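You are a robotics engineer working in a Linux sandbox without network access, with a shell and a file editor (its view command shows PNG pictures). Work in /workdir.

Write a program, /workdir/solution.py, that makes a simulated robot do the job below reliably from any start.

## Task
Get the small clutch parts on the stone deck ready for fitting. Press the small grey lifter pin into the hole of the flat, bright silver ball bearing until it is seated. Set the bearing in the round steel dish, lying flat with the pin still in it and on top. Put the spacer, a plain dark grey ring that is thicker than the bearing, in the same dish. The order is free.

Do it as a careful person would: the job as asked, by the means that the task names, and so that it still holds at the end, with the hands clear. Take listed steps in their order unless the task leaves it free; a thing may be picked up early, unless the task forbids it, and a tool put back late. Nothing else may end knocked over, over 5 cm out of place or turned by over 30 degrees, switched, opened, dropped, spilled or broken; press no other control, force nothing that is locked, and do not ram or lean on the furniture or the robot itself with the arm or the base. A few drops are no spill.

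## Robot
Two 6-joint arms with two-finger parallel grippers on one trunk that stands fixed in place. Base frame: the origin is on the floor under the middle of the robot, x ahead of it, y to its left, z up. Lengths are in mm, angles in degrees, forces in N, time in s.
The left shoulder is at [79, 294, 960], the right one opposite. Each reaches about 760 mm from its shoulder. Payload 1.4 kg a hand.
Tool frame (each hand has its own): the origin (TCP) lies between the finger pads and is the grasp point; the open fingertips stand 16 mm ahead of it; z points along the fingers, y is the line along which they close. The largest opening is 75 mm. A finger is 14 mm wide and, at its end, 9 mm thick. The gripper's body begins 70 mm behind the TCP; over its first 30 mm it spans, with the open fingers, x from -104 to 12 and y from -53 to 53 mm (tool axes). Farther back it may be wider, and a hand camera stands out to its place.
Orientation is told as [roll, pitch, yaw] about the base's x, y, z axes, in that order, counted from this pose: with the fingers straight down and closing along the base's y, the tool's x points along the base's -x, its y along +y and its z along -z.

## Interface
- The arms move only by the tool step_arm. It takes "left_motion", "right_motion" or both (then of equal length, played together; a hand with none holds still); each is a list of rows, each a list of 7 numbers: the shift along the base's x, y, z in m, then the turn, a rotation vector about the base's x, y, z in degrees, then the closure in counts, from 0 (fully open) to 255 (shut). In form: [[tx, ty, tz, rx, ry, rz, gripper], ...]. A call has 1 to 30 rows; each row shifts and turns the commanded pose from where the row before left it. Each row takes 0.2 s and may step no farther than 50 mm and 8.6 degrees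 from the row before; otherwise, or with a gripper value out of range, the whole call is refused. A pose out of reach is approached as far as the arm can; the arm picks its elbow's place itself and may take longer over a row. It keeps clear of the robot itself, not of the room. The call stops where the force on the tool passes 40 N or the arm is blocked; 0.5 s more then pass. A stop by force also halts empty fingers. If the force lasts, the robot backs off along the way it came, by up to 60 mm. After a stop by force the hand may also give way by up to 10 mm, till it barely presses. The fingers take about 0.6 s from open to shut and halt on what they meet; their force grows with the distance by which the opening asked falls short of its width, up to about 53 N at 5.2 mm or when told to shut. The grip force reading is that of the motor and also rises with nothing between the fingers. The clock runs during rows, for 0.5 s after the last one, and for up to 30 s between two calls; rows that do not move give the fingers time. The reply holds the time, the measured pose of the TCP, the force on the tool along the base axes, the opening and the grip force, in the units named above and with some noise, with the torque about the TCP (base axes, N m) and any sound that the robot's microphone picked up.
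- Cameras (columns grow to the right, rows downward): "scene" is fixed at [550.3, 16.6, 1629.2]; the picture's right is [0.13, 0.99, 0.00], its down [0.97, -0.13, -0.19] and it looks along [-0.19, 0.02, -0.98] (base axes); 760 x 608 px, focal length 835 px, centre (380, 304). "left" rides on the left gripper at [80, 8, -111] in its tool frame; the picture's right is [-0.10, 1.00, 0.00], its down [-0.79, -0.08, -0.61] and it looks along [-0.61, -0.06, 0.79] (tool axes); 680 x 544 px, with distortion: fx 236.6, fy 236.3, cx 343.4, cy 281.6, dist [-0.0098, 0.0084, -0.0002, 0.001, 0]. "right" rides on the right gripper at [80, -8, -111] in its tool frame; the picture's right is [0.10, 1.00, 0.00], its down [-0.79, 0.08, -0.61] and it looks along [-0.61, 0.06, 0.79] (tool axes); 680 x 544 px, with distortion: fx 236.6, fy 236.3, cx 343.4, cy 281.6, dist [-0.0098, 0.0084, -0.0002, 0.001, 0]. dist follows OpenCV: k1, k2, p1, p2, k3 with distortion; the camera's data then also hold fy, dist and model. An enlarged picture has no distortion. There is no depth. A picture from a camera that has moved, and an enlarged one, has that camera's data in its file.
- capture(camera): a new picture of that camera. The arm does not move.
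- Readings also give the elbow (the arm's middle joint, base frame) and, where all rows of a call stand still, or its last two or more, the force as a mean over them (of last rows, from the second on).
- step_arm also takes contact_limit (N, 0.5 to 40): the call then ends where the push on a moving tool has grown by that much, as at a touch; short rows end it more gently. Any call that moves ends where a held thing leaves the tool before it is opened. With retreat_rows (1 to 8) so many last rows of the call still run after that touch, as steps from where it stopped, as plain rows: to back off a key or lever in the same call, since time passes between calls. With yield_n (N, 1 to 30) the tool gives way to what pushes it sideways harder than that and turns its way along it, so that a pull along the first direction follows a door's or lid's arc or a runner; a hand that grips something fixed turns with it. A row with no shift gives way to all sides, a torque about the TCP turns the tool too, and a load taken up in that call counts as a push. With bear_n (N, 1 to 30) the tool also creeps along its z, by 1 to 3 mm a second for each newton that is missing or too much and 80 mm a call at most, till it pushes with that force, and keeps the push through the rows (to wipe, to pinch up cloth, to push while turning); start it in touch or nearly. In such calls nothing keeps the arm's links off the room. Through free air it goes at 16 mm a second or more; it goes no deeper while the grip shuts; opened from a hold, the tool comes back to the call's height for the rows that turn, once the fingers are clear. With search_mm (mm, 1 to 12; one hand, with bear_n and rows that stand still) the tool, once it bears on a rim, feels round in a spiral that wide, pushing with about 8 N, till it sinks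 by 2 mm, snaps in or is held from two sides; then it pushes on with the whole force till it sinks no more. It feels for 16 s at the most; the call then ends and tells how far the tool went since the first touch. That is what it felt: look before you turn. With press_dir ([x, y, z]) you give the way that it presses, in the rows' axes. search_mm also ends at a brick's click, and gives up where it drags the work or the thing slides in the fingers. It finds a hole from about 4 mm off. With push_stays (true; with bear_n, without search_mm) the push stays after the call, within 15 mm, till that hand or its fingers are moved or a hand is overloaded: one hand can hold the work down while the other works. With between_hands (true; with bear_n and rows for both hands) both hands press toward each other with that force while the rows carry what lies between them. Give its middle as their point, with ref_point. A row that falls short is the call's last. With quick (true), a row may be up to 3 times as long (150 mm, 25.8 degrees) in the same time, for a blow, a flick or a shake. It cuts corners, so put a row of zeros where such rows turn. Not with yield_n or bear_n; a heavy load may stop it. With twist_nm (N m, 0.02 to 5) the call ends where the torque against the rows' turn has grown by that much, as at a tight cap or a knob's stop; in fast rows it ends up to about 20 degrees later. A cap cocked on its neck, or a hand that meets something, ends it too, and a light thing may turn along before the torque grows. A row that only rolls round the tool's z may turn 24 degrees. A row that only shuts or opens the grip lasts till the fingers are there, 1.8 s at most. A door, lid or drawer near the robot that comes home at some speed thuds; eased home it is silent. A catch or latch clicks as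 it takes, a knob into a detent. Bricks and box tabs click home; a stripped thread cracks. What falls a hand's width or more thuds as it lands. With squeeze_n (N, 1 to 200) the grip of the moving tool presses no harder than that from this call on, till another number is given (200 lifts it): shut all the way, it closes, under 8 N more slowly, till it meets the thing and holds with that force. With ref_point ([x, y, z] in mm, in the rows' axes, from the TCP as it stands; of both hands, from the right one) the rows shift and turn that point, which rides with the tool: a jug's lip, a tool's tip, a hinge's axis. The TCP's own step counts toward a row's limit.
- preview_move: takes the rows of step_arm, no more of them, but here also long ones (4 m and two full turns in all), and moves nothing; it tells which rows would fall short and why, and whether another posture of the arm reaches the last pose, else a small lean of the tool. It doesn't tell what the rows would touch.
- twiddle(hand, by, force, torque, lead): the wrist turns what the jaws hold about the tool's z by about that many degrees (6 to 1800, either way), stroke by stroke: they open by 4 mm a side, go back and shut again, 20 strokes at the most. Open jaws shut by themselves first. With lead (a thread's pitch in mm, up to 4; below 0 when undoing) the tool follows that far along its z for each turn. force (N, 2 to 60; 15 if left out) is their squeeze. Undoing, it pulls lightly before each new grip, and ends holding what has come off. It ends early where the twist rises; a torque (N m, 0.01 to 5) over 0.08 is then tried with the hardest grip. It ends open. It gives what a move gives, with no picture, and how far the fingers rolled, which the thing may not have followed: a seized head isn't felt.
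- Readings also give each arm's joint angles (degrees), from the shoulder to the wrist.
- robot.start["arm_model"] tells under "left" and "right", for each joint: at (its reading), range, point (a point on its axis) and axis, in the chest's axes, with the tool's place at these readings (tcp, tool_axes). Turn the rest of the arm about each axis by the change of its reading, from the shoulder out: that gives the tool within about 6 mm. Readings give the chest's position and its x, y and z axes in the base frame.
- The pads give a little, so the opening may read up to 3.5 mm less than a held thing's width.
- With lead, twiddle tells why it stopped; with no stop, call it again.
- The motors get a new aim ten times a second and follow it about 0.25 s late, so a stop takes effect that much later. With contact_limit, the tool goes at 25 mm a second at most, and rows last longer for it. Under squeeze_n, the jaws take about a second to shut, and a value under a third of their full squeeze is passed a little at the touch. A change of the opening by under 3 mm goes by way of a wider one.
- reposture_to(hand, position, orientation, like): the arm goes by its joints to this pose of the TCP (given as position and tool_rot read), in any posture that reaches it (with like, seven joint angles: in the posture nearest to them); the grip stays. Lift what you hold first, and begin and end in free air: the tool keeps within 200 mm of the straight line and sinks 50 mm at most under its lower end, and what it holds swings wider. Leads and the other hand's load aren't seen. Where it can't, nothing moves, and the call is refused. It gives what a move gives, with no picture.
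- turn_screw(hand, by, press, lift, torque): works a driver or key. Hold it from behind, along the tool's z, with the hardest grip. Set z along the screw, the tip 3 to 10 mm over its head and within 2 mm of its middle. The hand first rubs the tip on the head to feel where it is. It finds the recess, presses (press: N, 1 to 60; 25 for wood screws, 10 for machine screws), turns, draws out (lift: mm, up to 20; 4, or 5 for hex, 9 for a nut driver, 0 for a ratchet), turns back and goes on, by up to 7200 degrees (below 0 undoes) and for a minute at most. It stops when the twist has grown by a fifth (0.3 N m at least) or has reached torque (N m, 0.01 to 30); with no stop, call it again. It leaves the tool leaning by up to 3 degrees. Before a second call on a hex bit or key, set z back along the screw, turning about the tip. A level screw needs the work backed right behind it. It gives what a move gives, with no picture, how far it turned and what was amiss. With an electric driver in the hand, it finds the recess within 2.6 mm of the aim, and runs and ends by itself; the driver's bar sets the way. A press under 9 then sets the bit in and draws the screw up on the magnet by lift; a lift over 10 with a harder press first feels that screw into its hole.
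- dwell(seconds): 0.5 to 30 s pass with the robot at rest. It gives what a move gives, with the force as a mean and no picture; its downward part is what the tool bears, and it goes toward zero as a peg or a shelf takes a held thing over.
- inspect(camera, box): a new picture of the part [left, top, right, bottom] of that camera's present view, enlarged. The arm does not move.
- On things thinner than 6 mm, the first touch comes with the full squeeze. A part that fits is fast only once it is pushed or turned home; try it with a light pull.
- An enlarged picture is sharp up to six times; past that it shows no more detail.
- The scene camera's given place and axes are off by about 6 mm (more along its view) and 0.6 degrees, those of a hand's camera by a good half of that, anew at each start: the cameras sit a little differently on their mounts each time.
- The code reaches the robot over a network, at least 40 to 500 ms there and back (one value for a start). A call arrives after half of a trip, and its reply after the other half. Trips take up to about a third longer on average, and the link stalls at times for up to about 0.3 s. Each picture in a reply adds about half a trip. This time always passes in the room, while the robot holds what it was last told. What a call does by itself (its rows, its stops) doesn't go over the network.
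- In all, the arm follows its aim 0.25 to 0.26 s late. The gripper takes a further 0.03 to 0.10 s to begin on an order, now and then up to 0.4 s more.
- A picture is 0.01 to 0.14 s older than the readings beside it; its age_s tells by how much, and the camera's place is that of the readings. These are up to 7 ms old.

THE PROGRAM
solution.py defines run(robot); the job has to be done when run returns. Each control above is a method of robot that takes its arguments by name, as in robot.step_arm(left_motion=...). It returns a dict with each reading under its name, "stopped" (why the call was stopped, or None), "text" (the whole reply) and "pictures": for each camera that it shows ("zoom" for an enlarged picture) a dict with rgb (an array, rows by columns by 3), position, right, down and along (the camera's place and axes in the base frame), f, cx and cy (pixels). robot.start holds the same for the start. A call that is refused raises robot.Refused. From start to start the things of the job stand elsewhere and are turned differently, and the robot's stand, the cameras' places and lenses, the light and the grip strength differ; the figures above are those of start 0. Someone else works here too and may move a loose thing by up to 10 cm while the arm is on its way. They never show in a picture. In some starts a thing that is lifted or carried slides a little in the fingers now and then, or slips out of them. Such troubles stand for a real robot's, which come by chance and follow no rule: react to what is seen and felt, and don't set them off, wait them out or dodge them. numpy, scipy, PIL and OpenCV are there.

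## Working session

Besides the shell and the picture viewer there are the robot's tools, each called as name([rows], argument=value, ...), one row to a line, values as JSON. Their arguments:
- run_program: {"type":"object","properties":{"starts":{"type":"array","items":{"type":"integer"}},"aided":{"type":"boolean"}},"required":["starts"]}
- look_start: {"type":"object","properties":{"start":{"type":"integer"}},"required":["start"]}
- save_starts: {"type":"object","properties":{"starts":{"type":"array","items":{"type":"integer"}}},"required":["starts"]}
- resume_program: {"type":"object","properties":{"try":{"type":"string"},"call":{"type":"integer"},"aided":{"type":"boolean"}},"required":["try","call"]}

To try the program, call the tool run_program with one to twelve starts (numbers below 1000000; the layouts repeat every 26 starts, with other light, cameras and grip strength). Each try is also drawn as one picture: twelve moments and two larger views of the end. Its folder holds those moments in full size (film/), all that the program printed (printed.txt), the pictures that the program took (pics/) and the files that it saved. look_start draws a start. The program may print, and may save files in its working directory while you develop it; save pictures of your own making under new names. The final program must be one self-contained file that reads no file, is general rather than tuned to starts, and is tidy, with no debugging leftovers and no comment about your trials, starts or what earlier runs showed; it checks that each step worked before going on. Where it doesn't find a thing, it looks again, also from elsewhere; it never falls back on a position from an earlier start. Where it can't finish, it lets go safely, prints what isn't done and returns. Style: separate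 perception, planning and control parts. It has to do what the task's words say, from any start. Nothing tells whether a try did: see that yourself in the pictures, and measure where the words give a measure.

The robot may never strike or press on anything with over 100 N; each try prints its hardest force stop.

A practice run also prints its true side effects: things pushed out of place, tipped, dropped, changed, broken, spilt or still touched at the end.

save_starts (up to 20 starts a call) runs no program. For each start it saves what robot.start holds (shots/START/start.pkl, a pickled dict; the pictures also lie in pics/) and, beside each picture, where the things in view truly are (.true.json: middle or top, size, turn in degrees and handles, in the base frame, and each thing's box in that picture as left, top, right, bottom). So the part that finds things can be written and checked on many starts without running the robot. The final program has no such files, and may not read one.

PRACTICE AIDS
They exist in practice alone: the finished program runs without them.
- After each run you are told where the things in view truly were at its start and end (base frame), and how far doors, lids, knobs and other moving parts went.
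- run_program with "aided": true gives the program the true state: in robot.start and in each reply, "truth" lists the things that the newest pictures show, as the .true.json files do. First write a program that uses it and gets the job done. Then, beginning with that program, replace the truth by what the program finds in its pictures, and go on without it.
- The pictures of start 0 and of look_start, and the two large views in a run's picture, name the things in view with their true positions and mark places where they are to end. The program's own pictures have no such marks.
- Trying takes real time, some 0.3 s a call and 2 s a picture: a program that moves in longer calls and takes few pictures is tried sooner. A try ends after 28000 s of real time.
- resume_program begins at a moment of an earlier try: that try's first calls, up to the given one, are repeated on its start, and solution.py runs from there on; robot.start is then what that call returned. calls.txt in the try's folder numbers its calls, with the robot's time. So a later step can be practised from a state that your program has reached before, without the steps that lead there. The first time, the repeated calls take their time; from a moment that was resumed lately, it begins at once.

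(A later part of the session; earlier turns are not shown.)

```bash
cd /workdir && cat src/p0_geom.py src/p1*.py src/p2*.py
```

```text
import copy
import re
from dataclasses import dataclass, replace
from functools import partial

import cv2
import numpy as np
from scipy.linalg import eigh
from scipy.optimize import least_squares
from scipy.spatial.distance import cdist
from scipy.spatial.transform import Rotation

DECK = 720.0
UP = np.array([0.0, 0.0, 1.0])
FINGERS_DOWN = np.diag([-1.0, 1.0, -1.0])


class Trouble(Exception):
    """A step did not work out; the text tells how."""


class Link:
    """The robot's controls, with an ear for the snap of the pin in its seat."""

    def __init__(self, robot):
        self.robot, self.start = robot, robot.start
        self.heard_snap = False

    def call(self, control, **arguments):
        try:
            reply = getattr(self.robot, control)(**arguments)
        except self.robot.Refused as refusal:
            raise Trouble("%s was refused: %s" % (control, refusal))
        self.heard_snap |= bool(re.search("heard:.*snap", reply["text"]))
        return reply


# ======================================================================================
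# Geometry
# ======================================================================================

def unit(v):
    return v / np.linalg.norm(v, axis=-1, keepdims=True)


def turn(vector):
    """Rotation matrix of a rotation vector in degrees."""
    x, y, z = np.radians(vector)
    angle = np.sqrt(x * x + y * y + z * z)
    if angle < 1e-12:
        return np.eye(3)
    cross = np.array([[0, -z, y], [z, 0, -x], [-y, x, 0]]) / angle
    return np.eye(3) + np.sin(angle) * cross + (1 - np.cos(angle)) * cross @ cross


def turn_vector(matrix):
    return Rotation.from_matrix(matrix).as_rotvec(degrees=True)


def frame(position, axes=None):
    pose = np.eye(4)
    pose[:3, 3] = position
    if axes is not None:
        pose[:3, :3] = axes
    return pose


def inverse(pose):
    return frame(-pose[:3, 3] @ pose[:3, :3], pose[:3, :3].T)


def apply(pose, points):
    return np.asarray(points, float) @ pose[:3, :3].T + pose[:3, 3]


def nudged(pose, step):
    """The pose shifted by step[:3] and turned about its own origin by step[3:]."""
    return frame(pose[:3, 3] + step[:3], turn(step[3:]) @ pose[:3, :3])


def difference(goal, pose):
    """The step by which pose is nudged into goal."""
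    return np.r_[goal[:3, 3] - pose[:3, 3], turn_vector(goal[:3, :3] @ pose[:3, :3].T)]


def angle_between(a, b):
    return np.degrees(np.arccos(np.clip(unit(a) @ unit(b), -1, 1)))


def level(heading):
    """Horizontal unit vector at that many degrees from the base's x."""
    return np.array([np.cos(np.radians(heading)), np.sin(np.radians(heading)), 0.0])


def heading_of(vector):
    return np.degrees(np.arctan2(vector[1], vector[0]))


def on_deck(point, height=0.0):
    return np.array([point[0], point[1], DECK + height])


def apart(a, b):
    """Distance of two points as seen from above."""
    return float(np.hypot(a[0] - b[0], a[1] - b[1]))


def raised(pose, height):
    return frame(pose[:3, 3] + height * UP, pose[:3, :3])


def heading_gap(a, b):
    return abs((a - b + 180) % 360 - 180)

# ======================================================================================
# Perception: pictures, and the deck's grain as a map
# ======================================================================================

class View:
    """A picture with its lens and its camera's pose (axes: right, down, along)."""

    def __init__(self, picture):
        axes = np.array([picture["right"], picture["down"], picture["along"]]).T
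        self.pose = frame(picture["position"], Rotation.from_matrix(axes).as_matrix())
        self.focal = np.array([picture["f"], picture.get("fy", picture["f"])])
        self.centre = np.array([picture["cx"], picture["cy"]]) - 0.5
        self.distortion = picture.get("dist")
        self.rgb = np.asarray(picture["rgb"], np.float32)
        self.shade = blur(np.log(self.rgb + 12), 0.8)
        self.size = np.array(self.rgb.shape[1::-1])

    @property
    def eye(self):
        return self.pose[:3, 3]

    def seen_from(self, pose):
        other = copy.copy(self)
        other.pose = pose
        return other

    def pixels(self, points):
        local = (points - self.eye) @ self.pose[:3, :3]
        flat = np.clip(local[..., :2] / np.maximum(local[..., 2:], 1e-3), -3, 3)
        if self.distortion is not None:
            k1, k2, p1, p2, k3 = self.distortion[:5]
            x, y = flat[..., 0], flat[..., 1]
            r2 = x * x + y * y
            radial = 1 + r2 * (k1 + r2 * (k2 + r2 * k3))
            flat = np.stack([x * radial + 2 * p1 * x * y + p2 * (r2 + 2 * x * x),
                             y * radial + 2 * p2 * x * y + p1 * (r2 + 2 * y * y)], -1)
        return flat * self.focal + self.centre

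    def shows(self, pixels, margin=2):
        return np.all((pixels >= margin) & (pixels < self.size - 1 - margin), axis=-1)

    def point_at(self, pixel, height):
        """Where a pixel's ray meets the level plane at that height (undistorted views)."""
        ray = self.pose[:3, :3] @ np.r_[(pixel - self.centre) / self.focal, 1]
        return self.eye + ray * (height - self.eye[2]) / ray[2]

    def scale_at(self, point):
        """Pixels per millimetre."""
        return self.focal[0] / max((point - self.eye) @ self.pose[:3, 2], 1.0)


def sample(image, pixels):
    pixels = pixels.astype(np.float32)
    return cv2.remap(image, pixels[..., 0], pixels[..., 1], cv2.INTER_LINEAR,
                     borderMode=cv2.BORDER_REPLICATE)


def blur(image, sigma):
    return cv2.GaussianBlur(image, (0, 0), sigma)


def peak_offset(before, peak, after):
    """Where a parabola through three samples has its top, from the middle one."""
    return np.clip(0.5 * (before - after) / np.minimum(before - 2 * peak + after, -1e-9), -1, 1)


class Eye:
    """A camera at its present pose, and the pictures that it can take from there."""

    def __init__(self, link, camera, pose=None):
        self.link, self.camera = link, camera
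        self.lens = View(link.start["pictures"][camera])
        if pose is not None:
            self.lens = self.lens.seen_from(pose)

    def wide(self):
        picture = self.link.call("capture", camera=self.camera)["pictures"][self.camera]
        return View(picture).seen_from(self.lens.pose)

    def close_up(self, point, span):
        """An enlarged picture of so many mm round a point."""
        size = self.lens.size
        width = np.clip(span * self.lens.scale_at(point), size[0] / 6, size[0])
        half = width / 2 * size / size[0]
        middle = np.clip(self.lens.pixels(point), half, size - half)
        box = np.r_[middle - half, middle + half].round().tolist()
        picture = self.link.call("inspect", camera=self.camera, box=box)["pictures"]["zoom"]
        return View(picture).seen_from(self.lens.pose)


GRID_CORNER, GRID_SHAPE = np.array([300, -520]), np.array([560, 1040])
GRID = np.dstack([*(np.indices(GRID_SHAPE) + GRID_CORNER[:, None, None]),
                  np.full(GRID_SHAPE, DECK)])


def from_above(view, height=0.0, cells=GRID):
    """The picture laid on a level plane, 1 mm a cell, and where it is sharp enough there."""
    points = cells + height * UP
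    pixels = view.pixels(points)
    blurring = ((points - view.eye) ** 2).sum(axis=2) / view.focal[0]
    sharp = blurring < 3.0 * (view.eye[2] - DECK - height)
    return sample(view.rgb, pixels), view.shows(pixels) & sharp


class DeckMap:
    """The deck from straight above, made from a scene picture.

    Its frame is the one in which the job is planned. A hand camera finds its own pose in
    it by the stone's grain, which makes up for the errors of the arm's readings.
    """

    def __init__(self, scene, front):
        self.front = front    # the least x at which both cameras agreed on stone
        colour, self.known = from_above(scene)
        self.grain = self.grain_of(colour)

    @staticmethod
    def grain_of(colour):
        shade = np.log(colour.mean(axis=2) + 5)
        return np.clip(blur(shade, 1.5) - blur(shade, 6), -0.04, 0.04)

    def matches(self, view, half, reach):
        """Deck points as the view's pose puts them, and where the map has the same grain."""
        middle = (view.eye[:2] + 120 * unit(view.pose[:2, 2]) - GRID_CORNER).astype(int)
        low, high = np.maximum(middle - 260, 0), np.minimum(middle + 260, GRID_SHAPE)
        window = np.s_[low[0]:high[0], low[1]:high[1]]
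        cells, mapped = GRID[window], self.grain[window]
        colour, usable = from_above(view, cells=cells)
        grain, usable = self.grain_of(colour), usable & self.known[window]
        seen, found = [], []
        wide = half + reach
        for i in range(wide, cells.shape[0] - wide, half):
            for j in range(wide, cells.shape[1] - wide, half):
                patch = np.s_[i - half:i + half + 1, j - half:j + half + 1]
                if not usable[patch].all():
                    continue
                fit = cv2.matchTemplate(mapped[i - wide:i + wide + 1, j - wide:j + wide + 1],
                                        grain[patch], cv2.TM_CCOEFF_NORMED)
                a, b = np.unravel_index(fit.argmax(), fit.shape)
                if fit[a, b] > 0.55 and 0 < a < 2 * reach and 0 < b < 2 * reach:
                    shift = [a - reach + peak_offset(*fit[a - 1:a + 2, b]),
                             b - reach + peak_offset(*fit[a, b - 1:b + 2]), 0]
                    seen.append(cells[i, j])
                    found.append(cells[i, j] + shift)
        return np.array(seen), np.array(found)

    def camera_pose(self, view, rough):
        """The true pose of a hand camera, or None. With rough, view.pose may be far off."""
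        for half, reach in ((22, 45), (20, 10), (16, 4))[0 if rough else 1:]:
            seen, found = self.matches(view, half, reach)
            if len(seen) < 12:
                return None
            _, agree = cv2.findHomography(seen[:, :2], found[:, :2], cv2.RANSAC, 0.5 + reach / 15)
            if agree is None or agree.sum() < 12:
                return None
            agree = agree.ravel() > 0
            rays, found = seen[agree] - view.eye, found[agree]

            def misses(step):
                eye, turned = view.eye + step[:3], rays @ turn(step[3:]).T
                return (eye + turned * (DECK - eye[2]) / turned[:, 2:] - found)[:, :2].ravel()

            solved = least_squares(misses, np.zeros(6), loss="soft_l1", f_scale=0.3)
            view = view.seen_from(nudged(view.pose, solved.x))
        spread = np.linalg.svd(found - found.mean(axis=0))[1][1] / np.sqrt(len(found))
        if len(found) < 25 or spread < 18 or np.median(np.abs(solved.fun)) > 0.4:
            return None
        self.front = min(self.front, np.sort(found[:, 0])[3])
        return view.pose



# ======================================================================================
# Perception: the parts and the fingers, found by their edges
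# ======================================================================================

@dataclass(frozen=True)
class Shape:
    """A turned part, standing on its foot with its axis along z."""

    name: str
    solids: tuple         # cylinders (radius, bottom, top) that hide what is behind them
    rims: tuple           # circular edges (radius, height)
    grip: tuple = ()      # where it is held when it stands: (radius, the fingertips' height)
    waist: float = 0.0    # the height of its widest part, where it is held when it lies
    tilts: tuple = ()     # the angles at which it comes to rest when it has fallen, or is propped
    steady: float = 45.0  # the tilt from which it safely falls back on its foot

    @property
    def radius(self):
        return max(radius for radius, _ in self.rims)

    @property
    def height(self):
        return max(height for _, height in self.rims)

    def span_at(self, tilt):
        """The heights of its lowest and highest points over the middle of its foot."""
        radii, heights = np.maximum(self.rims, 0).T
        middles, slants = heights * np.cos(np.radians(tilt)), radii * np.sin(np.radians(tilt))
        return (middles - slants).min(), (middles + slants).max()

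    def hides(self, points, eye):
        """Which points lie behind the part; all in the part's own frame."""
        rays = eye - points
        a = np.maximum((rays[:, :2] ** 2).sum(axis=1), 1e-9)
        b = (points[:, :2] * rays[:, :2]).sum(axis=1)
        rise = np.where(np.abs(rays[:, 2]) < 1e-6, 1e-6, rays[:, 2])
        hidden = np.zeros(len(points), bool)
        for radius, bottom, top in self.solids:
            root = b * b - a * ((points[:, :2] ** 2).sum(axis=1) - (radius - 0.15) ** 2)
            half = np.sqrt(np.maximum(root, 0))
            slab = np.sort([(bottom + 0.15 - points[:, 2]) / rise,
                            (top - 0.15 - points[:, 2]) / rise], axis=0)
            enter = np.maximum.reduce([(-b - half) / a, slab[0], np.zeros(len(points))])
            hidden |= (root > 0) & (np.minimum((half - b) / a, slab[1]) > enter)
        return hidden

    def outline(self, eye):
        """Points on the edges that show from eye, and the edges' directions there."""
        spacing = 1.0
        points, along = [], []
        for radius, height in self.rims:
            a = np.linspace(0, 2 * np.pi, int(2 * np.pi * radius / spacing), endpoint=False)
            points.append(np.c_[radius * np.cos(a), radius * np.sin(a), np.full(len(a), height)])
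            along.append(np.c_[-np.sin(a), np.cos(a), np.zeros(len(a))])
        off_axis = np.hypot(eye[0], eye[1])
        step = spacing * np.linalg.norm(eye) / max(off_axis, 1e-3)
        for radius, bottom, top in self.solids:
            heights = np.arange(bottom + 0.5 + step / 2, top - 0.5, step)
            for side in (-1, 1) if off_axis > 2 * radius else ():
                graze = level(heading_of(eye) + side * np.degrees(np.arccos(radius / off_axis)))
                points.append(radius * graze + heights[:, None] * UP)
                along.append(np.tile(UP, (len(heights), 1)))
        points, along = np.vstack(points), np.vstack(along)
        shown = ~self.hides(points, eye)
        return points[shown], along[shown]


PIN = Shape("pin", ((5.9, 0, 7), (9.4, 7, 9.5), (3.95, 9.5, 20.8)),
            ((5.5, -0.2), (5.9, 6.6), (9.4, 6.9), (9.4, 9.5), (3.95, 10.4), (3.9, 20.9), (2.8, 22)),
            grip=(3.95, 12.0), waist=8.5, tilts=(62, 78, 97, 117), steady=22)
BEARING = Shape("bearing", ((13.9, 0, 7.2),),
                ((13.7, -0.2), (13.9, 7.4), (11.4, 7.35), (8.5, 7.35), (6.2, 7.35),
                 (11.4, 0), (8.5, 0), (6.2, 0)),
                grip=(14, 1.8), waist=4.0, tilts=(40, 90))
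FITTED = Shape("bearing with the pin", ((13.9, 0, 7.2), (9.4, 7.2, 10.5), (3.95, 10.5, 21.8)),
               ((13.7, -0.2), (13.9, 7.4), (11.4, 7.35), (9.4, 7.9), (9.4, 10.5), (3.95, 11.4),
                (3.9, 21.9), (2.8, 23), (11.4, 0), (8.5, 0), (6.2, 0)),
               grip=(3.95, 13.0), waist=4.0, tilts=(32, 48, 90, 124))
SPACER = Shape("spacer", ((14.9, 0, 13.2),),
               ((14.6, -0.3), (14.9, 13.4), (14.3, 14), (9.0, 14), (8.35, 13.4), (9.0, 0)),
               grip=(15, 4.0), waist=7.0, tilts=(45, 90))
PARTS = (SPACER, FITTED, PIN, BEARING)
DISH = Shape("dish", (), ((74.5, 41.3), (63.5, 10.0)))
DISH_FLOOR = 14.0    # the height at which parts rest in the dish
BEARING_TOP = 8.0


@dataclass
class Thing:
    """A part at its pose, and the share of its edges that a picture bore out."""

    shape: Shape
    pose: np.ndarray
    share: float = 0.0

    @property
    def axis(self):
        return self.pose[:3, 2]

    @property
    def tilt(self):
        return angle_between(self.axis, UP)

    @property
    def stands(self):
        return self.tilt < 15

    @property
    def foot(self):
        return self.pose[:3, 3]

    @property
    def middle(self):
        return self.foot + self.axis * self.shape.height / 2

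    @property
    def bottom(self):
        return self.foot[2] + self.shape.span_at(self.tilt)[0]

    @property
    def top(self):
        return self.foot[2] + self.shape.span_at(self.tilt)[1]

    def moved_by(self, pose):
        return Thing(self.shape, pose @ self.pose, self.share)


def resting(shape, point, tilt=0, heading=0):
    """A thing whose middle is over a point of the surface on which it rests."""
    axes = turn([0, 0, heading]) @ turn([0, tilt, 0])
    foot = point - axes[:, 2] * [1, 1, 0] * shape.height / 2
    return Thing(shape, frame(foot - (shape.span_at(tilt)[0] if tilt else 0) * UP, axes))


def edge_pixels(view, pose, points, along):
    """Where edge points of a thing at that pose fall in the picture, and the edges' normals."""
    pixels = view.pixels(apply(pose, points))
    ahead = unit(view.pixels(apply(pose, points + 0.05 * along)) - pixels + 1e-9)
    return pixels, np.c_[-ahead[:, 1], ahead[:, 0]]


def nearest_edges(shade, pixels, normals, reach):
    """For each pixel: how far along its normal a clear edge lies, and that edge's contrast."""
    steps = np.arange(-reach - 1.5, reach + 1.6, 0.5)
    line = pixels[:, None] + steps[:, None] * normals[:, None]
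    sideways = normals[:, None, ::-1] * [1, -1]
    profile = sum(sample(shade, line + k * sideways) for k in (-1.5, 0, 1.5)) / 3
    slope = np.linalg.norm(profile[:, 2:] - profile[:, :-2], axis=2)
    middle, steps = slope[:, 1:-1], steps[2:-2]
    peaks = middle * (middle >= slope[:, :-2]) * (middle > slope[:, 2:])
    best = (np.minimum(peaks, 0.12) * np.exp(-(steps / reach) ** 2 * 1.5)).argmax(axis=1)
    rows = np.arange(len(pixels))
    fine = peak_offset(slope[rows, best], slope[rows, best + 1], slope[rows, best + 2])
    return steps[best] + 0.5 * fine, peaks[rows, best]


def fit_edges(view, outline, pose, slack):
    """Moves a thing until its edges lie on those of the picture.

    outline(pose) gives the edges in the thing's frame. slack tells how far the pose may be
    off: along x, y, z in mm and about them in degrees. Returns the pose and the share of
    the edges that the picture bears out.
    """
    first = pose
    scale = view.scale_at(pose[:3, 3])
    for reach in np.maximum(np.array([1.2, 0.8, 0.5, 0.35, 0.35]) * scale, 1.5):
        points, along = outline(pose)
        pixels, normals = edge_pixels(view, pose, points, along)
        inside = view.shows(pixels)
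        if inside.sum() < 20:
            return first, 0.0
        points, pixels, normals = points[inside], pixels[inside], normals[inside]
        offsets, contrast = nearest_edges(view.shade, pixels, normals, reach)
        trust = np.clip((contrast - 0.015) / 0.04, 0, 1)
        slopes = np.column_stack([
            ((view.pixels(apply(nudged(pose, 0.01 * e), points)) - pixels) * normals).sum(axis=1)
            for e in np.eye(6)]) / 0.01
        prior = 1 / np.asarray(slack, float) ** 2
        step = np.zeros(6)
        for _ in range(5):
            misses = offsets - slopes @ step
            weights = trust / (1 + (misses / (0.4 * reach)) ** 2) ** 2 / 8
            step = np.linalg.solve(slopes.T @ (slopes * weights[:, None]) + np.diag(prior),
                                   slopes.T @ (weights * offsets) + prior * difference(first, pose))
        pose = nudged(pose, step)
    near = np.abs(offsets - slopes @ step) < max(0.3 * scale, 0.8)
    return pose, share_of(trust * near, pixels / scale, normals) * inside.mean()


def share_of(borne_out, spots, normals):
    """The share of an outline's length that is borne out. Edges of one direction alone count little."""
    lengths = 1 / np.exp(-cdist(spots, spots, "sqeuclidean")).sum(axis=1)
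    whole, part = (normals.T @ (normals * weights[:, None]) for weights in (lengths, lengths * borne_out))
    weakest = eigh(part, whole + 1e-6 * np.eye(2), eigvals_only=True)[0]
    return float(min(np.average(borne_out, weights=lengths), weakest + 0.25))


def edge_field(shade):
    """A picture's edges as vectors at twice their angle, no longer than one."""
    dx, dy = (cv2.Scharr(shade, cv2.CV_32F, *order) / 32 for order in ((1, 0), (0, 1)))
    field = np.dstack([(dx * dx - dy * dy).sum(axis=2), (2 * dx * dy).sum(axis=2)])
    return field / (np.linalg.norm(field, axis=2, keepdims=True) + 0.06 ** 2)


def likeness(field, spots, normals):
    """For each cell, how well edges at these spots from it agree with the edge field."""
    spots = np.round(spots).astype(int)
    half = np.abs(spots).max() + 1
    stamp = np.zeros((2 * half + 1, 2 * half + 1, 2), np.float32)
    doubled = np.c_[normals[:, 0] ** 2 - normals[:, 1] ** 2, 2 * normals[:, 0] * normals[:, 1]]
    np.add.at(stamp, (spots[:, 1] + half, spots[:, 0] + half), doubled / len(spots))
    return sum(cv2.filter2D(field[..., k], -1, stamp[..., k], borderType=cv2.BORDER_CONSTANT)
               for k in (0, 1))


class Finder:
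    """Looks for outlines, up to size mm in radius, within so many mm of a point."""

    def __init__(self, view, point, within, size=20):
        self.view, self.scale = view, view.scale_at(point)
        self.shrink = min(1.0, 2 / self.scale)
        half = int((within + size) * self.scale * self.shrink)
        steps = np.arange(-half, half + 1) / self.shrink
        offsets = np.dstack(np.meshgrid(steps, steps))
        self.cells = view.pixels(point) + offsets
        self.beyond = np.linalg.norm(offsets, axis=2) > within * self.scale
        shade = sample(blur(view.shade, 0.3 / self.shrink), self.cells)
        self.field = edge_field(shade) * view.shows(self.cells)[..., None]

    def search(self, outline, pose, middle, level_only):
        """Shifts the pose, level or across the view, to the best match: (score, pose)."""
        pixels, normals = edge_pixels(self.view, pose, *outline(pose))
        origin = self.view.pixels(middle)
        score = likeness(self.field, (pixels - origin) * self.shrink, normals)
        score[self.beyond] = -1
        best = np.unravel_index(score.argmax(), score.shape)
        if level_only:
            shift = self.view.point_at(self.cells[best], middle[2]) - middle
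        else:
            shift = self.view.pose[:3, :2] @ (self.cells[best] - origin) / self.scale
        return float(score[best]), frame(shift) @ pose

    def best_of(self, guesses, slack, level_only=True, fitted=3):
        """The one of the guessed things that the picture bears out best, fitted to it."""
        def outline(shape):
            return lambda pose: shape.outline(apply(inverse(pose), self.view.eye))

        matches = [(*self.search(outline(guess.shape), guess.pose, guess.middle, level_only),
                    guess.shape) for guess in guesses]
        matches.sort(key=lambda match: -match[0])
        return max((Thing(shape, *fit_edges(self.view, outline(shape), pose, slack))
                    for _, pose, shape in matches[:fitted]), key=lambda thing: thing.share)


STANDING_SLACK = (5, 5, 0.7, 0.3, 0.3, 0.01)
GRAZING_SLACK = (3, 3, 2, 0.3, 0.3, 0.01)
LYING_SLACK = (5, 5, 1.2, 8, 8, 8)
HELD_SLACK = (1.5, 0.7, 1.5, 1, 4, 1)

FINGER_EDGE = np.array([[6.0, 1.2, 15.3], [6.0, 2.44, 15.2], [5.8, 3.0, 14.6],
                        [5.9, 7.6, -11.6], [6.2, 14.8, -29.5]])


def fingers_in(view, gap):
    """Where the open fingers show in a view posed in the tool's frame: (pose, share)."""
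    points, along = [], []
    for side in (-1, 1):
        corners = (FINGER_EDGE + [0, gap / 2, 0]) * [1, side, 1]
        for a, b, count in zip(corners, corners[1:], (4, 3, 25, 20)):
            points += [a + (b - a) * (i + 0.5) / count for i in range(count)]
            along += [unit(b - a)] * count

    def outline(_):
        return np.array(points), np.array(along)

    _, pose = Finder(view, np.zeros(3), 9, gap / 2 + 35).search(outline, np.eye(4), np.zeros(3), False)
    return fit_edges(view, outline, pose, (4, 4, 4, 0.35, 0.35, 0.35))
```

```bash
cd /workdir && cat src/p3*.py src/p4*.py src/p5*.py
```

```text
# ======================================================================================
# Perception: what lies where on the deck
# ======================================================================================

SURE = 0.55   # the share of a part's edges that has to show


def cell_of(point):
    """The column and row of a point in the pictures from above."""
    return tuple(int(v) for v in (point[:2] - GRID_CORNER)[::-1])


def steepness(colour, sigma):
    shade = blur(np.log(colour + 12), sigma)
    squares = sum(cv2.Scharr(shade, cv2.CV_32F, *order) ** 2 for order in ((1, 0), (0, 1)))
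    return np.sqrt(squares.mean(axis=2)) / 32


def find_dish(view):
    """The dish, by its two circles, or None."""
    angles = np.linspace(0, 2 * np.pi, 400)
    normals = np.c_[np.cos(angles), np.sin(angles)]
    score = 0
    for radius, height in DISH.rims:
        colour, sharp = from_above(view, height)
        field = edge_field(blur(np.log(colour + 12), 1.0)) * sharp[..., None]
        score = score + blur(likeness(field, radius * normals, normals), 1.0) / 2
    best = np.unravel_index(score.argmax(), score.shape)
    return Thing(DISH, frame(GRID[best]), score[best]) if score[best] > 0.25 else None


def in_dish(point, dish):
    return dish is not None and apart(point, dish.foot) < DISH.rims[1][0]


def surface_at(point, dish):
    """The point of the deck or of the dish's floor under a point."""
    return on_deck(point, DISH_FLOOR if in_dish(point, dish) else 0)


def traced(view, circles, thickness):
    """A mask, seen from above, of level circles (middle, radius) as the view shows them."""
    mask = np.zeros(GRID_SHAPE, np.uint8)
    for middle, radius in circles:
        stretch = (view.eye[2] - DECK) / (view.eye[2] - middle[2])
        centre = cell_of(view.eye + (middle - view.eye) * stretch)
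        cv2.circle(mask, centre, int(radius * stretch), 1, thickness)
    return mask > 0


def blobs_in(view, dish, count):
    """The places where something small stands out from the stone, the clearest first."""
    def disc(outer, inner=-1):
        distance = np.hypot(*np.mgrid[-outer:outer + 1, -outer:outer + 1])
        inside = ((distance <= outer) & (distance > inner)).astype(np.float32)
        return inside / inside.sum()

    colour, sharp = from_above(view)
    busy = np.clip((steepness(colour, 0.8) - 0.015) / 0.03, 0, 1) * sharp
    if dish is not None:
        busy[traced(view, [(dish.foot + h * UP, radius) for radius, h in DISH.rims], 11)] = 0
    score = cv2.filter2D(busy, -1, disc(13)) - cv2.filter2D(busy, -1, disc(30, 20))
    score[~sharp | (GRID[..., 0] < 350)] = 0
    places = []
    while len(places) < count and score.max() > 0.2:
        best = np.unravel_index(score.argmax(), score.shape)
        pixel = view.pixels(GRID[best])
        over_deck, over_dish = (view.point_at(pixel, DECK + 6 + floor) for floor in (0, DISH_FLOOR))
        places.append(surface_at(over_dish if in_dish(over_dish, dish) else over_deck, dish))
        cv2.circle(score, cell_of(GRID[best]), 20, 0, -1)
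    return places


def bustle_round(view, thing):
    """The share of a thing's close surroundings in the picture that is taken up by edges."""
    outline = thing.shape.outline(apply(inverse(thing.pose), view.eye))
    pixels, _ = edge_pixels(view, thing.pose, *outline)
    scale = view.scale_at(thing.middle)
    outside = np.ones(view.size[::-1], np.uint8)
    cv2.fillConvexPoly(outside, cv2.convexHull(pixels.astype(np.int32)), 0)
    distance = cv2.distanceTransform(outside, cv2.DIST_L2, 3) / scale
    around = (distance > 1.5) & (distance < 9)
    return (steepness(view.rgb, scale / 4)[around] * scale > 0.2).sum() / max(around.sum(), 1)


def recognise(view, place, shapes, fallen):
    """The likeliest part near a place, standing or fallen over. Edges round it count against it."""
    finder, found = Finder(view, place + 6 * UP, 16), []
    for shape in shapes:
        if fallen:
            thing = finder.best_of([resting(shape, place, tilt, heading) for tilt in shape.tilts
                                    for heading in range(0, 360, 15)], LYING_SLACK, fitted=4)
        else:
            thing = finder.best_of([resting(shape, place)], STANDING_SLACK)
        found.append(replace(thing, share=thing.share - 2 * bustle_round(view, thing)))
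    return max(found, key=lambda thing: thing.share)


def missing_in(found):
    """The parts that are yet to be found. The pin and the bearing may have become one."""
    if FITTED in found:
        wanted = (SPACER,)
    elif PIN in found or BEARING in found:
        wanted = (SPACER, PIN, BEARING)
    else:
        wanted = PARTS
    return [shape for shape in wanted if shape not in found]


def clutter_in(view, things):
    """For each cell of the deck, how far off the nearest large unknown thing shows."""
    colour, sharp = from_above(view)
    edges = (steepness(colour, 1.5) > 0.028) & sharp
    edges &= GRID[..., 0] > min(thing.foot[0] for thing in things)
    edges &= ~traced(view, [(on_deck(thing.middle, height), thing.shape.radius + 16)
                            for thing in things for height in (0, thing.top - DECK)], -1)
    free = np.ones(GRID_SHAPE, np.uint8)
    for contour in cv2.findContours(edges.astype(np.uint8), cv2.RETR_EXTERNAL,
                                    cv2.CHAIN_APPROX_SIMPLE)[0]:
        short, long = sorted(cv2.minAreaRect(contour)[1])
        if short > 25 and long > 50:
            cv2.fillConvexPoly(free, cv2.convexHull(contour), 0)
    return cv2.distanceTransform(free, cv2.DIST_L2, 3)

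# ======================================================================================
# Planning: kinematics
# ======================================================================================

class Chain:
    """An arm's six joints, from the model that comes with the start."""

    JOINTS = [0, 1, 3, 4, 5, 6]
    WEIGHTS = np.array([1, 1, 1, 3.5, 3.5, 3.5])

    def __init__(self, start, hand):
        model = start["arm_model"][hand]
        chest = frame(start["chest position"])
        self.zero = np.array(model["at"])[self.JOINTS]
        self.low, self.high = np.array(model["range"])[self.JOINTS].T
        self.points = apply(chest, model["point"])[self.JOINTS]
        self.axes = unit(np.array(model["axis"])[self.JOINTS])
        tool_axes = Rotation.from_matrix(np.array(model["tool_axes"]).T).as_matrix()
        self.tool = chest @ frame(model["tcp"], tool_axes)
        self.foot = self.points[0]
        self.wrist = apply(inverse(self.tool), self.points[3])
        self.stretch = np.linalg.norm(np.diff(self.points[1:4], axis=0), axis=1).sum()

    def pose_and_slopes(self, joints):
        """The tool's pose, and its step for a degree of each joint."""
        pose, axes, points = np.eye(4), [], []
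        for axis, point, angle in zip(self.axes, self.points, joints - self.zero):
            axes.append(pose[:3, :3] @ axis)
            points.append(apply(pose, point))
            rotation = turn(axis * angle)
            pose = pose @ frame(point - rotation @ point, rotation)
        pose = pose @ self.tool
        return pose, np.hstack([np.radians(np.cross(axes, pose[:3, 3] - points)), axes]).T

    def pose(self, joints):
        return self.pose_and_slopes(joints)[0]

    def solve(self, goal, joints, rounds=40):
        """Joint angles near the given ones for that pose, and by how much they miss it."""
        for _ in range(rounds):
            pose, slopes = self.pose_and_slopes(joints)
            miss = difference(goal, pose) * self.WEIGHTS
            if np.linalg.norm(miss) < 0.005:
                break
            slopes = slopes * self.WEIGHTS[:, None]
            step = np.linalg.solve(slopes.T @ slopes + 0.002 * np.eye(6), slopes.T @ miss)
            joints = np.clip(joints + step * min(1, 12 / np.abs(step).max()), self.low, self.high)
            joints[2] = max(joints[2], 18)
        return joints, np.linalg.norm(miss)

    def strain(self, goal):
        """A cost for how near to its limits the arm is at a pose; infinite beyond them."""
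        if np.linalg.norm(apply(goal, self.wrist) - self.points[1]) > self.stretch + 45:
            return np.inf
        outward = heading_of(goal[:3, 3] - self.foot)
        roll = (heading_of(np.cross(goal[:3, 1], UP)) - outward + 180) % 360 - 180
        side = self.axes[0, 2]
        joints, miss = self.solve(goal, np.array([side * outward, 40, 90, 20, 90, -side * roll]), 15)
        if miss > 1 or np.any((joints < self.low + 7) | (joints > self.high - 7)):
            return np.inf
        return 1.5 * max(0, 55 - joints[2]) + 10 * max(0, 35 - joints[2])


def hand_axes(heading, lean):
    """Fingers down, closing level, and leaning by so many degrees toward that heading."""
    return turn([0, 0, heading]) @ turn([0, -lean, 0]) @ FINGERS_DOWN


# ======================================================================================
# Planning: grips, room for the hand, and routes
# ======================================================================================

LEANS = (22, 26, 18, 30, 14, 34, 38, 42, 46, 50, 53, 56)
JOINING_LEAN = 42    # the most with which the pin can still be tipped
RIGHTING_LEANS = (-32, -24, -14, -4, 8, 20, 32, 42, 50)
SWINGS = (0, 15, -15, 30, -30, 50, -50, 75, -75, 100, -100)
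RELAY_COST = 60


def tips_at(point, heading, lean):
    """The tool's pose with the lower corner of the fingertips just short of a point."""
    side = 1 if lean >= 0 else -1
    axes = hand_axes(heading, lean)
    short = side * 7 * np.exp(-abs(lean) / 22)
    return frame(point - short * level(heading) - axes @ [6.5 * side, 0, 15.7], axes)


def grip_pose(thing, heading, lean):
    """A standing thing is gripped at its grip, higher at a low angle; a lying one at its waist."""
    shape = thing.shape
    if thing.stands:
        return tips_at(thing.foot + (shape.grip[1] + 0.5 * max(0, lean - 50)) * UP, heading, lean)
    askew = np.sin(np.radians(heading - heading_of(thing.axis))) ** 2
    waist = thing.foot + (shape.waist + askew * (shape.height / 2 - shape.waist)) * thing.axis
    return tips_at(waist - min(7, waist[2] - thing.bottom - 2) * UP, heading, lean)


def width_of(thing):
    return 2 * (thing.shape.grip[0] if thing.stands else thing.shape.radius)


def lean_for(held):
    """The lean at which a thing, given in the tool's frame, is upright."""
    return np.degrees(np.arctan2(-held.axis[0], -held.axis[2]))


def put_pose(held, spot, heading, lean=None):
    """The tool's pose that sets a held thing on a spot: upright, unless a lean is given."""
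    axes = hand_axes(heading, lean_for(held) if lean is None else lean)
    if lean is None:
        axes = turn(np.degrees(np.cross(axes @ held.axis, UP))) @ axes
    thing = held.moved_by(frame(np.zeros(3), axes))
    tips = min((axes @ [x, 0, 15.7])[2] for x in (-6.5, 6.5))
    return frame(spot - [*thing.middle[:2], min(thing.bottom, tips - 0.5)], axes)


def tipped_pose(held, bearing, heading, ahead, height, tip):
    """The tool's pose with the pin's end that high over the bearing's top, and tipped.

    The pin is tipped about the near edge of its end, and lies ahead of the hole toward that edge.
    """
    way = -level(heading)
    spot = bearing.foot + ahead * way + (BEARING_TOP + height) * UP
    edge = spot + PIN.solids[0][0] * way
    return frame(edge, turn(tip * np.cross(UP, way))) @ frame(-edge) @ put_pose(held, spot, heading)


def hand_points(gap):
    """Points all over the fingers, the gripper's body, the wrist and the camera."""
    points = []
    for z in (16, 8, 0, -10, -20, -30, -42, -52, -62, -80, -100):
        far, thick = (np.interp(-z, (-16, 0, 20, 42, 62), v)
                      for v in ((-7, -20, -40, -60, -104), (3, 6, 12, 22, 31)))
        outer = max(gap / 2 + thick, 50 if z < -62 else 0)
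        points += [(x, y, z) for x in np.linspace(7, far, int(2 - far / 12))
                   for y in (gap / 2, -gap / 2, outer, -outer)]
    points += [(x, y, z) for z in range(-120, -250, -30) for x in (-90, -45, 0) for y in (-40, 40)]
    points += [(x, 0, -117) for x in range(10, 80, 12)]
    points += [(x, y, z) for x, z in ((72, -118), (85, -103), (102, -122), (87, -137))
               for y in (-20, -7, 7, 20)]
    return np.array(points, float)


class Room:
    """What the hand has to keep clear of, and where there is space to put things down."""

    def __init__(self, scene, things, front):
        self.scene, self.things, self.front = scene, things, front
        self.clutter = clutter_in(scene, things.values())

    def from_dish(self, points):
        (rim, top), (floor, low) = DISH.rims
        out = np.linalg.norm(points[:, :2] - self.things[DISH].foot[:2], axis=1)
        height = points[:, 2] - DECK
        inside = np.minimum(np.interp(height, (low, top), (floor, rim - 3)) - out, 99)
        return np.where(height > top, np.hypot(out - rim, height - top),
                        np.maximum(inside, out - rim))

    def from_parts(self, points, without):
        distance = np.full(len(points), 99.0)
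        for shape, thing in self.things.items():
            if shape is not DISH and shape not in without:
                radius = shape.radius + (0 if thing.stands else 3)
                out = np.linalg.norm(points[:, :2] - thing.middle[:2], axis=1) - radius
                distance = np.minimum(distance, np.maximum(out, points[:, 2] - thing.top))
        return distance

    def from_clutter(self, points):
        eye = self.scene.eye
        cells = eye + (points - eye) * (eye[2] - DECK) / (eye[2] - points[:, 2:])
        rows, columns = np.clip(cells[:, :2] - GRID_CORNER, 0, GRID_SHAPE - 1).astype(int).T
        return np.where(points[:, 2] < DECK + 190, self.clutter[rows, columns], 99)

    def is_open(self, place):
        """Whether a place is on the deck and free of large unknown things."""
        return place[0] > self.front - 15 and self.from_clutter(place[None])[0] > 5

    def crowding(self, pose, hand, without, watched=None):
        """A cost for how tight it is round the hand, and for a blocked view of a point."""
        points = apply(pose, hand)
        firm = min(self.from_dish(points).min(), points[hand[:, 2] < -10, 2].min() - DECK)
        if firm < 3:
            return np.inf
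        cost = (6 * max(0, 12 - firm) + 6 * max(0, 9 - self.from_parts(points, without).min())
                + 4 * max(0, 20 - self.from_clutter(points).min()))
        if watched is not None:
            cost += min(8 * max(0, 6 - self.sight_gap(pose, watched, without)), 60)
        return cost

    def sight_gap(self, pose, point, without):
        """How narrowly the hand camera's line of sight to a point passes other things."""
        sight = np.linspace(point, apply(pose, [80, 0, -111]), 40)
        return min(self.from_dish(sight).min(), self.from_parts(sight, without).min() + 3)

    def lift_for(self, start, goal, hand, held):
        """How far over two poses the hand and its load pass clear from one to the other."""
        rim = [held.shape.radius * level(a) for a in range(0, 360, 45)]
        body = np.vstack([hand, apply(held.pose, rim)])
        step = difference(goal, start)
        way = np.vstack([apply(nudged(start, share * step), body) for share in np.linspace(0, 1, 40)])
        for lift in range(22, 90, 4):
            points = way + lift * UP
            gaps = self.from_dish(points), self.from_parts(points, [held.shape]), points[:, 2] - DECK
            if np.min(gaps) > 13:
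                break
        return lift

    def dish_spots(self, shape):
        """Places on the dish's floor, as (cost, spot), that leave room for a second part."""
        spots = [surface_at(self.things[DISH].foot, self.things[DISH]) + radius * level(heading)
                 for radius in (24, 34) for heading in range(0, 360, 30)]
        gaps = self.from_parts(np.array(spots), [shape]) - shape.radius
        return [(2 * max(0, 16 - gap) + apart(spot, self.things[DISH].foot) - 24, spot)
                for spot, gap in zip(spots, gaps) if gap > 5]

    def deck_spots(self, shape, cost_of, count):
        """Free places on the deck, well apart: those with the least cost_of(places)."""
        spots = GRID[::10, ::10].reshape(-1, 3)
        spots = spots[(spots[:, 0] > self.front + 28) & (np.abs(spots[:, 1]) < 330)]
        spots = spots[(self.from_parts(spots, [shape]) > 42) & (self.from_clutter(spots) > 60)
                      & (np.linalg.norm(spots - self.things[DISH].foot, axis=1) > 122)]
        costs = cost_of(spots) + 40 * ~self.scene.shows(self.scene.pixels(spots), 25)
        chosen = []
        for spot in spots[np.argsort(costs)]:
            if len(chosen) < count and all(apart(spot, other) > 35 for other in chosen):
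                chosen.append(spot)
        return chosen


@dataclass
class Choice:
    """Where and how the hand takes a thing or puts it down."""

    cost: float
    spot: np.ndarray
    heading: float
    lean: float = None


@dataclass
class Route:
    cost: float
    arm: object
    thing: Thing
    pick: Choice
    put: Choice


def lean_cost(lean):
    return abs(lean - 22) + 3 * max(0, lean - 34)


def cheapest(arm, options, crowding):
    """The best of (choice, pose), with the arm's strain and crowding(choice, pose) added."""
    best = None
    for choice, pose in sorted(options, key=lambda option: option[0].cost):
        if best is not None and choice.cost >= best.cost:
            break
        cost, limit = choice.cost + crowding(choice, pose), np.inf if best is None else best.cost
        if cost < limit:
            cost += arm.strain(pose)
        if cost < limit:
            best = replace(choice, cost=cost)
    return best


def best_pick(room, arm, thing, lean, headings):
    """The best of the headings (cost, heading) from which to grip a thing at that lean."""
    options = [(Choice(cost, thing.foot, heading, lean), grip_pose(thing, heading, lean))
               for cost, heading in headings]
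    hand = hand_points(width_of(thing) + 17)
    return cheapest(arm, options, lambda _, pose: room.crowding(pose, hand, [thing.shape], thing.middle))


def headings_at(arm, point):
    return [(0.4 * abs(swing), arm.heading_to(point) + swing) for swing in SWINGS]


def best_put(room, arm, held, goals, onto=None):
    """The best of the goals (cost, spot) for a held thing; onto is a part that it is to meet."""
    options = [(Choice(cost + swing_cost, spot, heading), put_pose(held, spot, heading))
               for cost, spot in goals for swing_cost, heading in headings_at(arm, spot)]
    hand = hand_points(2 * held.shape.grip[0] + 14)
    return cheapest(arm, options, lambda choice, pose: room.crowding(
        pose, hand, [held.shape, onto], choice.spot + 8 * UP if onto else None))


def best_route(room, arms, thing, goals, onto=None):
    """The arm, the grip and the goal by which a standing thing is moved best, or None."""
    best = None
    for lean in LEANS if onto is None else LEANS[:LEANS.index(JOINING_LEAN) + 1]:
        for arm in arms:
            if not goals or best is not None and lean_cost(lean) + min(g[0] for g in goals) >= best.cost:
                continue
            pick = best_pick(room, arm, thing, lean, headings_at(arm, thing.middle))
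            if pick is None:
                continue
            held = thing.moved_by(inverse(grip_pose(thing, pick.heading, lean)))
            put = best_put(room, arm, held, goals, onto=onto)
            if put is not None and (best is None or lean_cost(lean) + pick.cost + put.cost < best.cost):
                best = Route(lean_cost(lean) + pick.cost + put.cost, arm, thing, pick, put)
    return best


def relay_goals(room, arms, thing, partner, route_from):
    """Places on the deck from which the job goes on well, with what route_from(spot) costs.

    They are sought within easy reach of the arm that is nearest to the partner.
    """
    def beyond(spots, point, radius):
        foot = min((arm.chain.foot for arm in arms), key=lambda foot: apart(foot, point))
        return np.maximum(np.linalg.norm(spots[:, :2] - foot[:2], axis=1) - radius, 0)

    def cost_of(spots):
        return (beyond(spots, partner.foot, 530) + 0.5 * beyond(spots, thing.foot, 550)
                + 0.05 * np.linalg.norm(spots - on_deck(thing.foot), axis=1))

    routes = [(route_from(spot), spot) for spot in room.deck_spots(thing.shape, cost_of, 5)]
    return [(RELAY_COST + (600 if route is None else route.cost) + 0.03 * apart(spot, thing.foot), spot)
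            for route, spot in routes]


def relays_to_dish(room, arms, thing):
    return relay_goals(room, arms, thing, room.things[DISH], lambda spot: best_route(
        room, arms, resting(thing.shape, spot), room.dish_spots(thing.shape)))


def first_of(*routes):
    return min((route for route in routes if route is not None),
               key=lambda route: route.cost, default=None)


def route_to_dish(room, arms, thing):
    """Straight into the dish if that goes well, else to the deck for another grip."""
    route = best_route(room, arms, thing, room.dish_spots(thing.shape))
    if route is not None and route.cost < RELAY_COST:
        return route
    return first_of(route, best_route(room, arms, thing, relays_to_dish(room, arms, thing)))


def seat_in(bearing):
    return [(0, bearing.foot + 1.0 * UP)]


def route_to_join(room, arms, setbacks):
    """The pin's route into the bearing, or a route that first brings one of them nearer.

    After setbacks an awkward direct route counts for more. Returns the route, and whether
    it is the one into the bearing.
    """
    def joining(pin, bearing):
        return best_route(room, arms, pin, seat_in(bearing), onto=BEARING)

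    def relay(thing, partner, route_from):
        return best_route(room, arms, thing, relay_goals(room, arms, thing, partner, route_from))

    pin, bearing = room.things[PIN], room.things[BEARING]
    route = direct = joining(pin, bearing)
    if direct is not None:
        direct.cost *= 1 + setbacks
    if route is None or route.cost > RELAY_COST:
        route = first_of(route, relay(bearing, pin, lambda spot: joining(pin, resting(BEARING, spot))))
    if route is None or route.cost > 3 * RELAY_COST:
        route = first_of(route, relay(pin, bearing, lambda spot: joining(resting(PIN, spot), bearing)))
    return route, route is direct


def releases_near(room, arm, thing):
    """The ways in which an arm can let a thing go on free deck close to its shoulder."""
    def cost_of(spots):
        far = np.linalg.norm(spots - on_deck(arm.chain.foot), axis=1) - 440
        return (np.maximum(far, 0) + 2 * np.maximum(room.front + 45 - spots[:, 0], 0)
                + 0.2 * np.linalg.norm(spots - on_deck(thing.middle), axis=1))

    hand, releases = hand_points(2 * thing.shape.radius + 16), []
    for spot in room.deck_spots(thing.shape, cost_of, 3):
        for swing_cost, heading in headings_at(arm, spot):
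            for lean in RIGHTING_LEANS:
                pose = tips_at(spot + 2 * UP, heading, lean)
                cost = 0.3 * (swing_cost + room.crowding(pose, hand, [thing.shape]) + arm.strain(pose))
                if np.isfinite(cost):
                    releases.append(Choice(cost, spot, heading, lean))
    return releases


def best_release(arm, held, releases):
    """The release after which a thing stands, or else lies with its top toward the arm."""
    def weighed(put):
        axis = hand_axes(put.heading, put.lean) @ held.axis
        tilt = angle_between(axis, UP)
        if held.shape in (BEARING, SPACER):
            tilt = min(tilt, 180 - tilt)
        if tilt > held.shape.steady:
            tilt = 150 + 0.3 * tilt + 0.5 * heading_gap(heading_of(-axis), arm.heading_to(put.spot))
        return replace(put, cost=put.cost + tilt)

    return min(map(weighed, releases), key=lambda put: put.cost, default=None)


def route_to_right(room, arms, thing):
    """How a fallen thing is stood up by leaning the hand, or is laid ready for that."""
    routes = []
    for arm in arms:
        picks = [best_pick(room, arm, thing, lean, [(cost, heading_of(thing.axis) + half + askew)])
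                 for lean in RIGHTING_LEANS for half in (0, 180)
                 for cost, askew in ((0, 0), (25, 14), (25, -14), (50, 90), (90, 45), (90, -45))]
        picks = [pick for pick in picks if pick is not None]
        releases = releases_near(room, arm, thing) if picks else []
        for pick in picks if releases else []:
            held = thing.moved_by(inverse(grip_pose(thing, pick.heading, pick.lean)))
            put = best_release(arm, held, releases)
            routes.append(Route(0.6 * pick.cost + put.cost, arm, thing, pick, put))
    return first_of(*routes)
```

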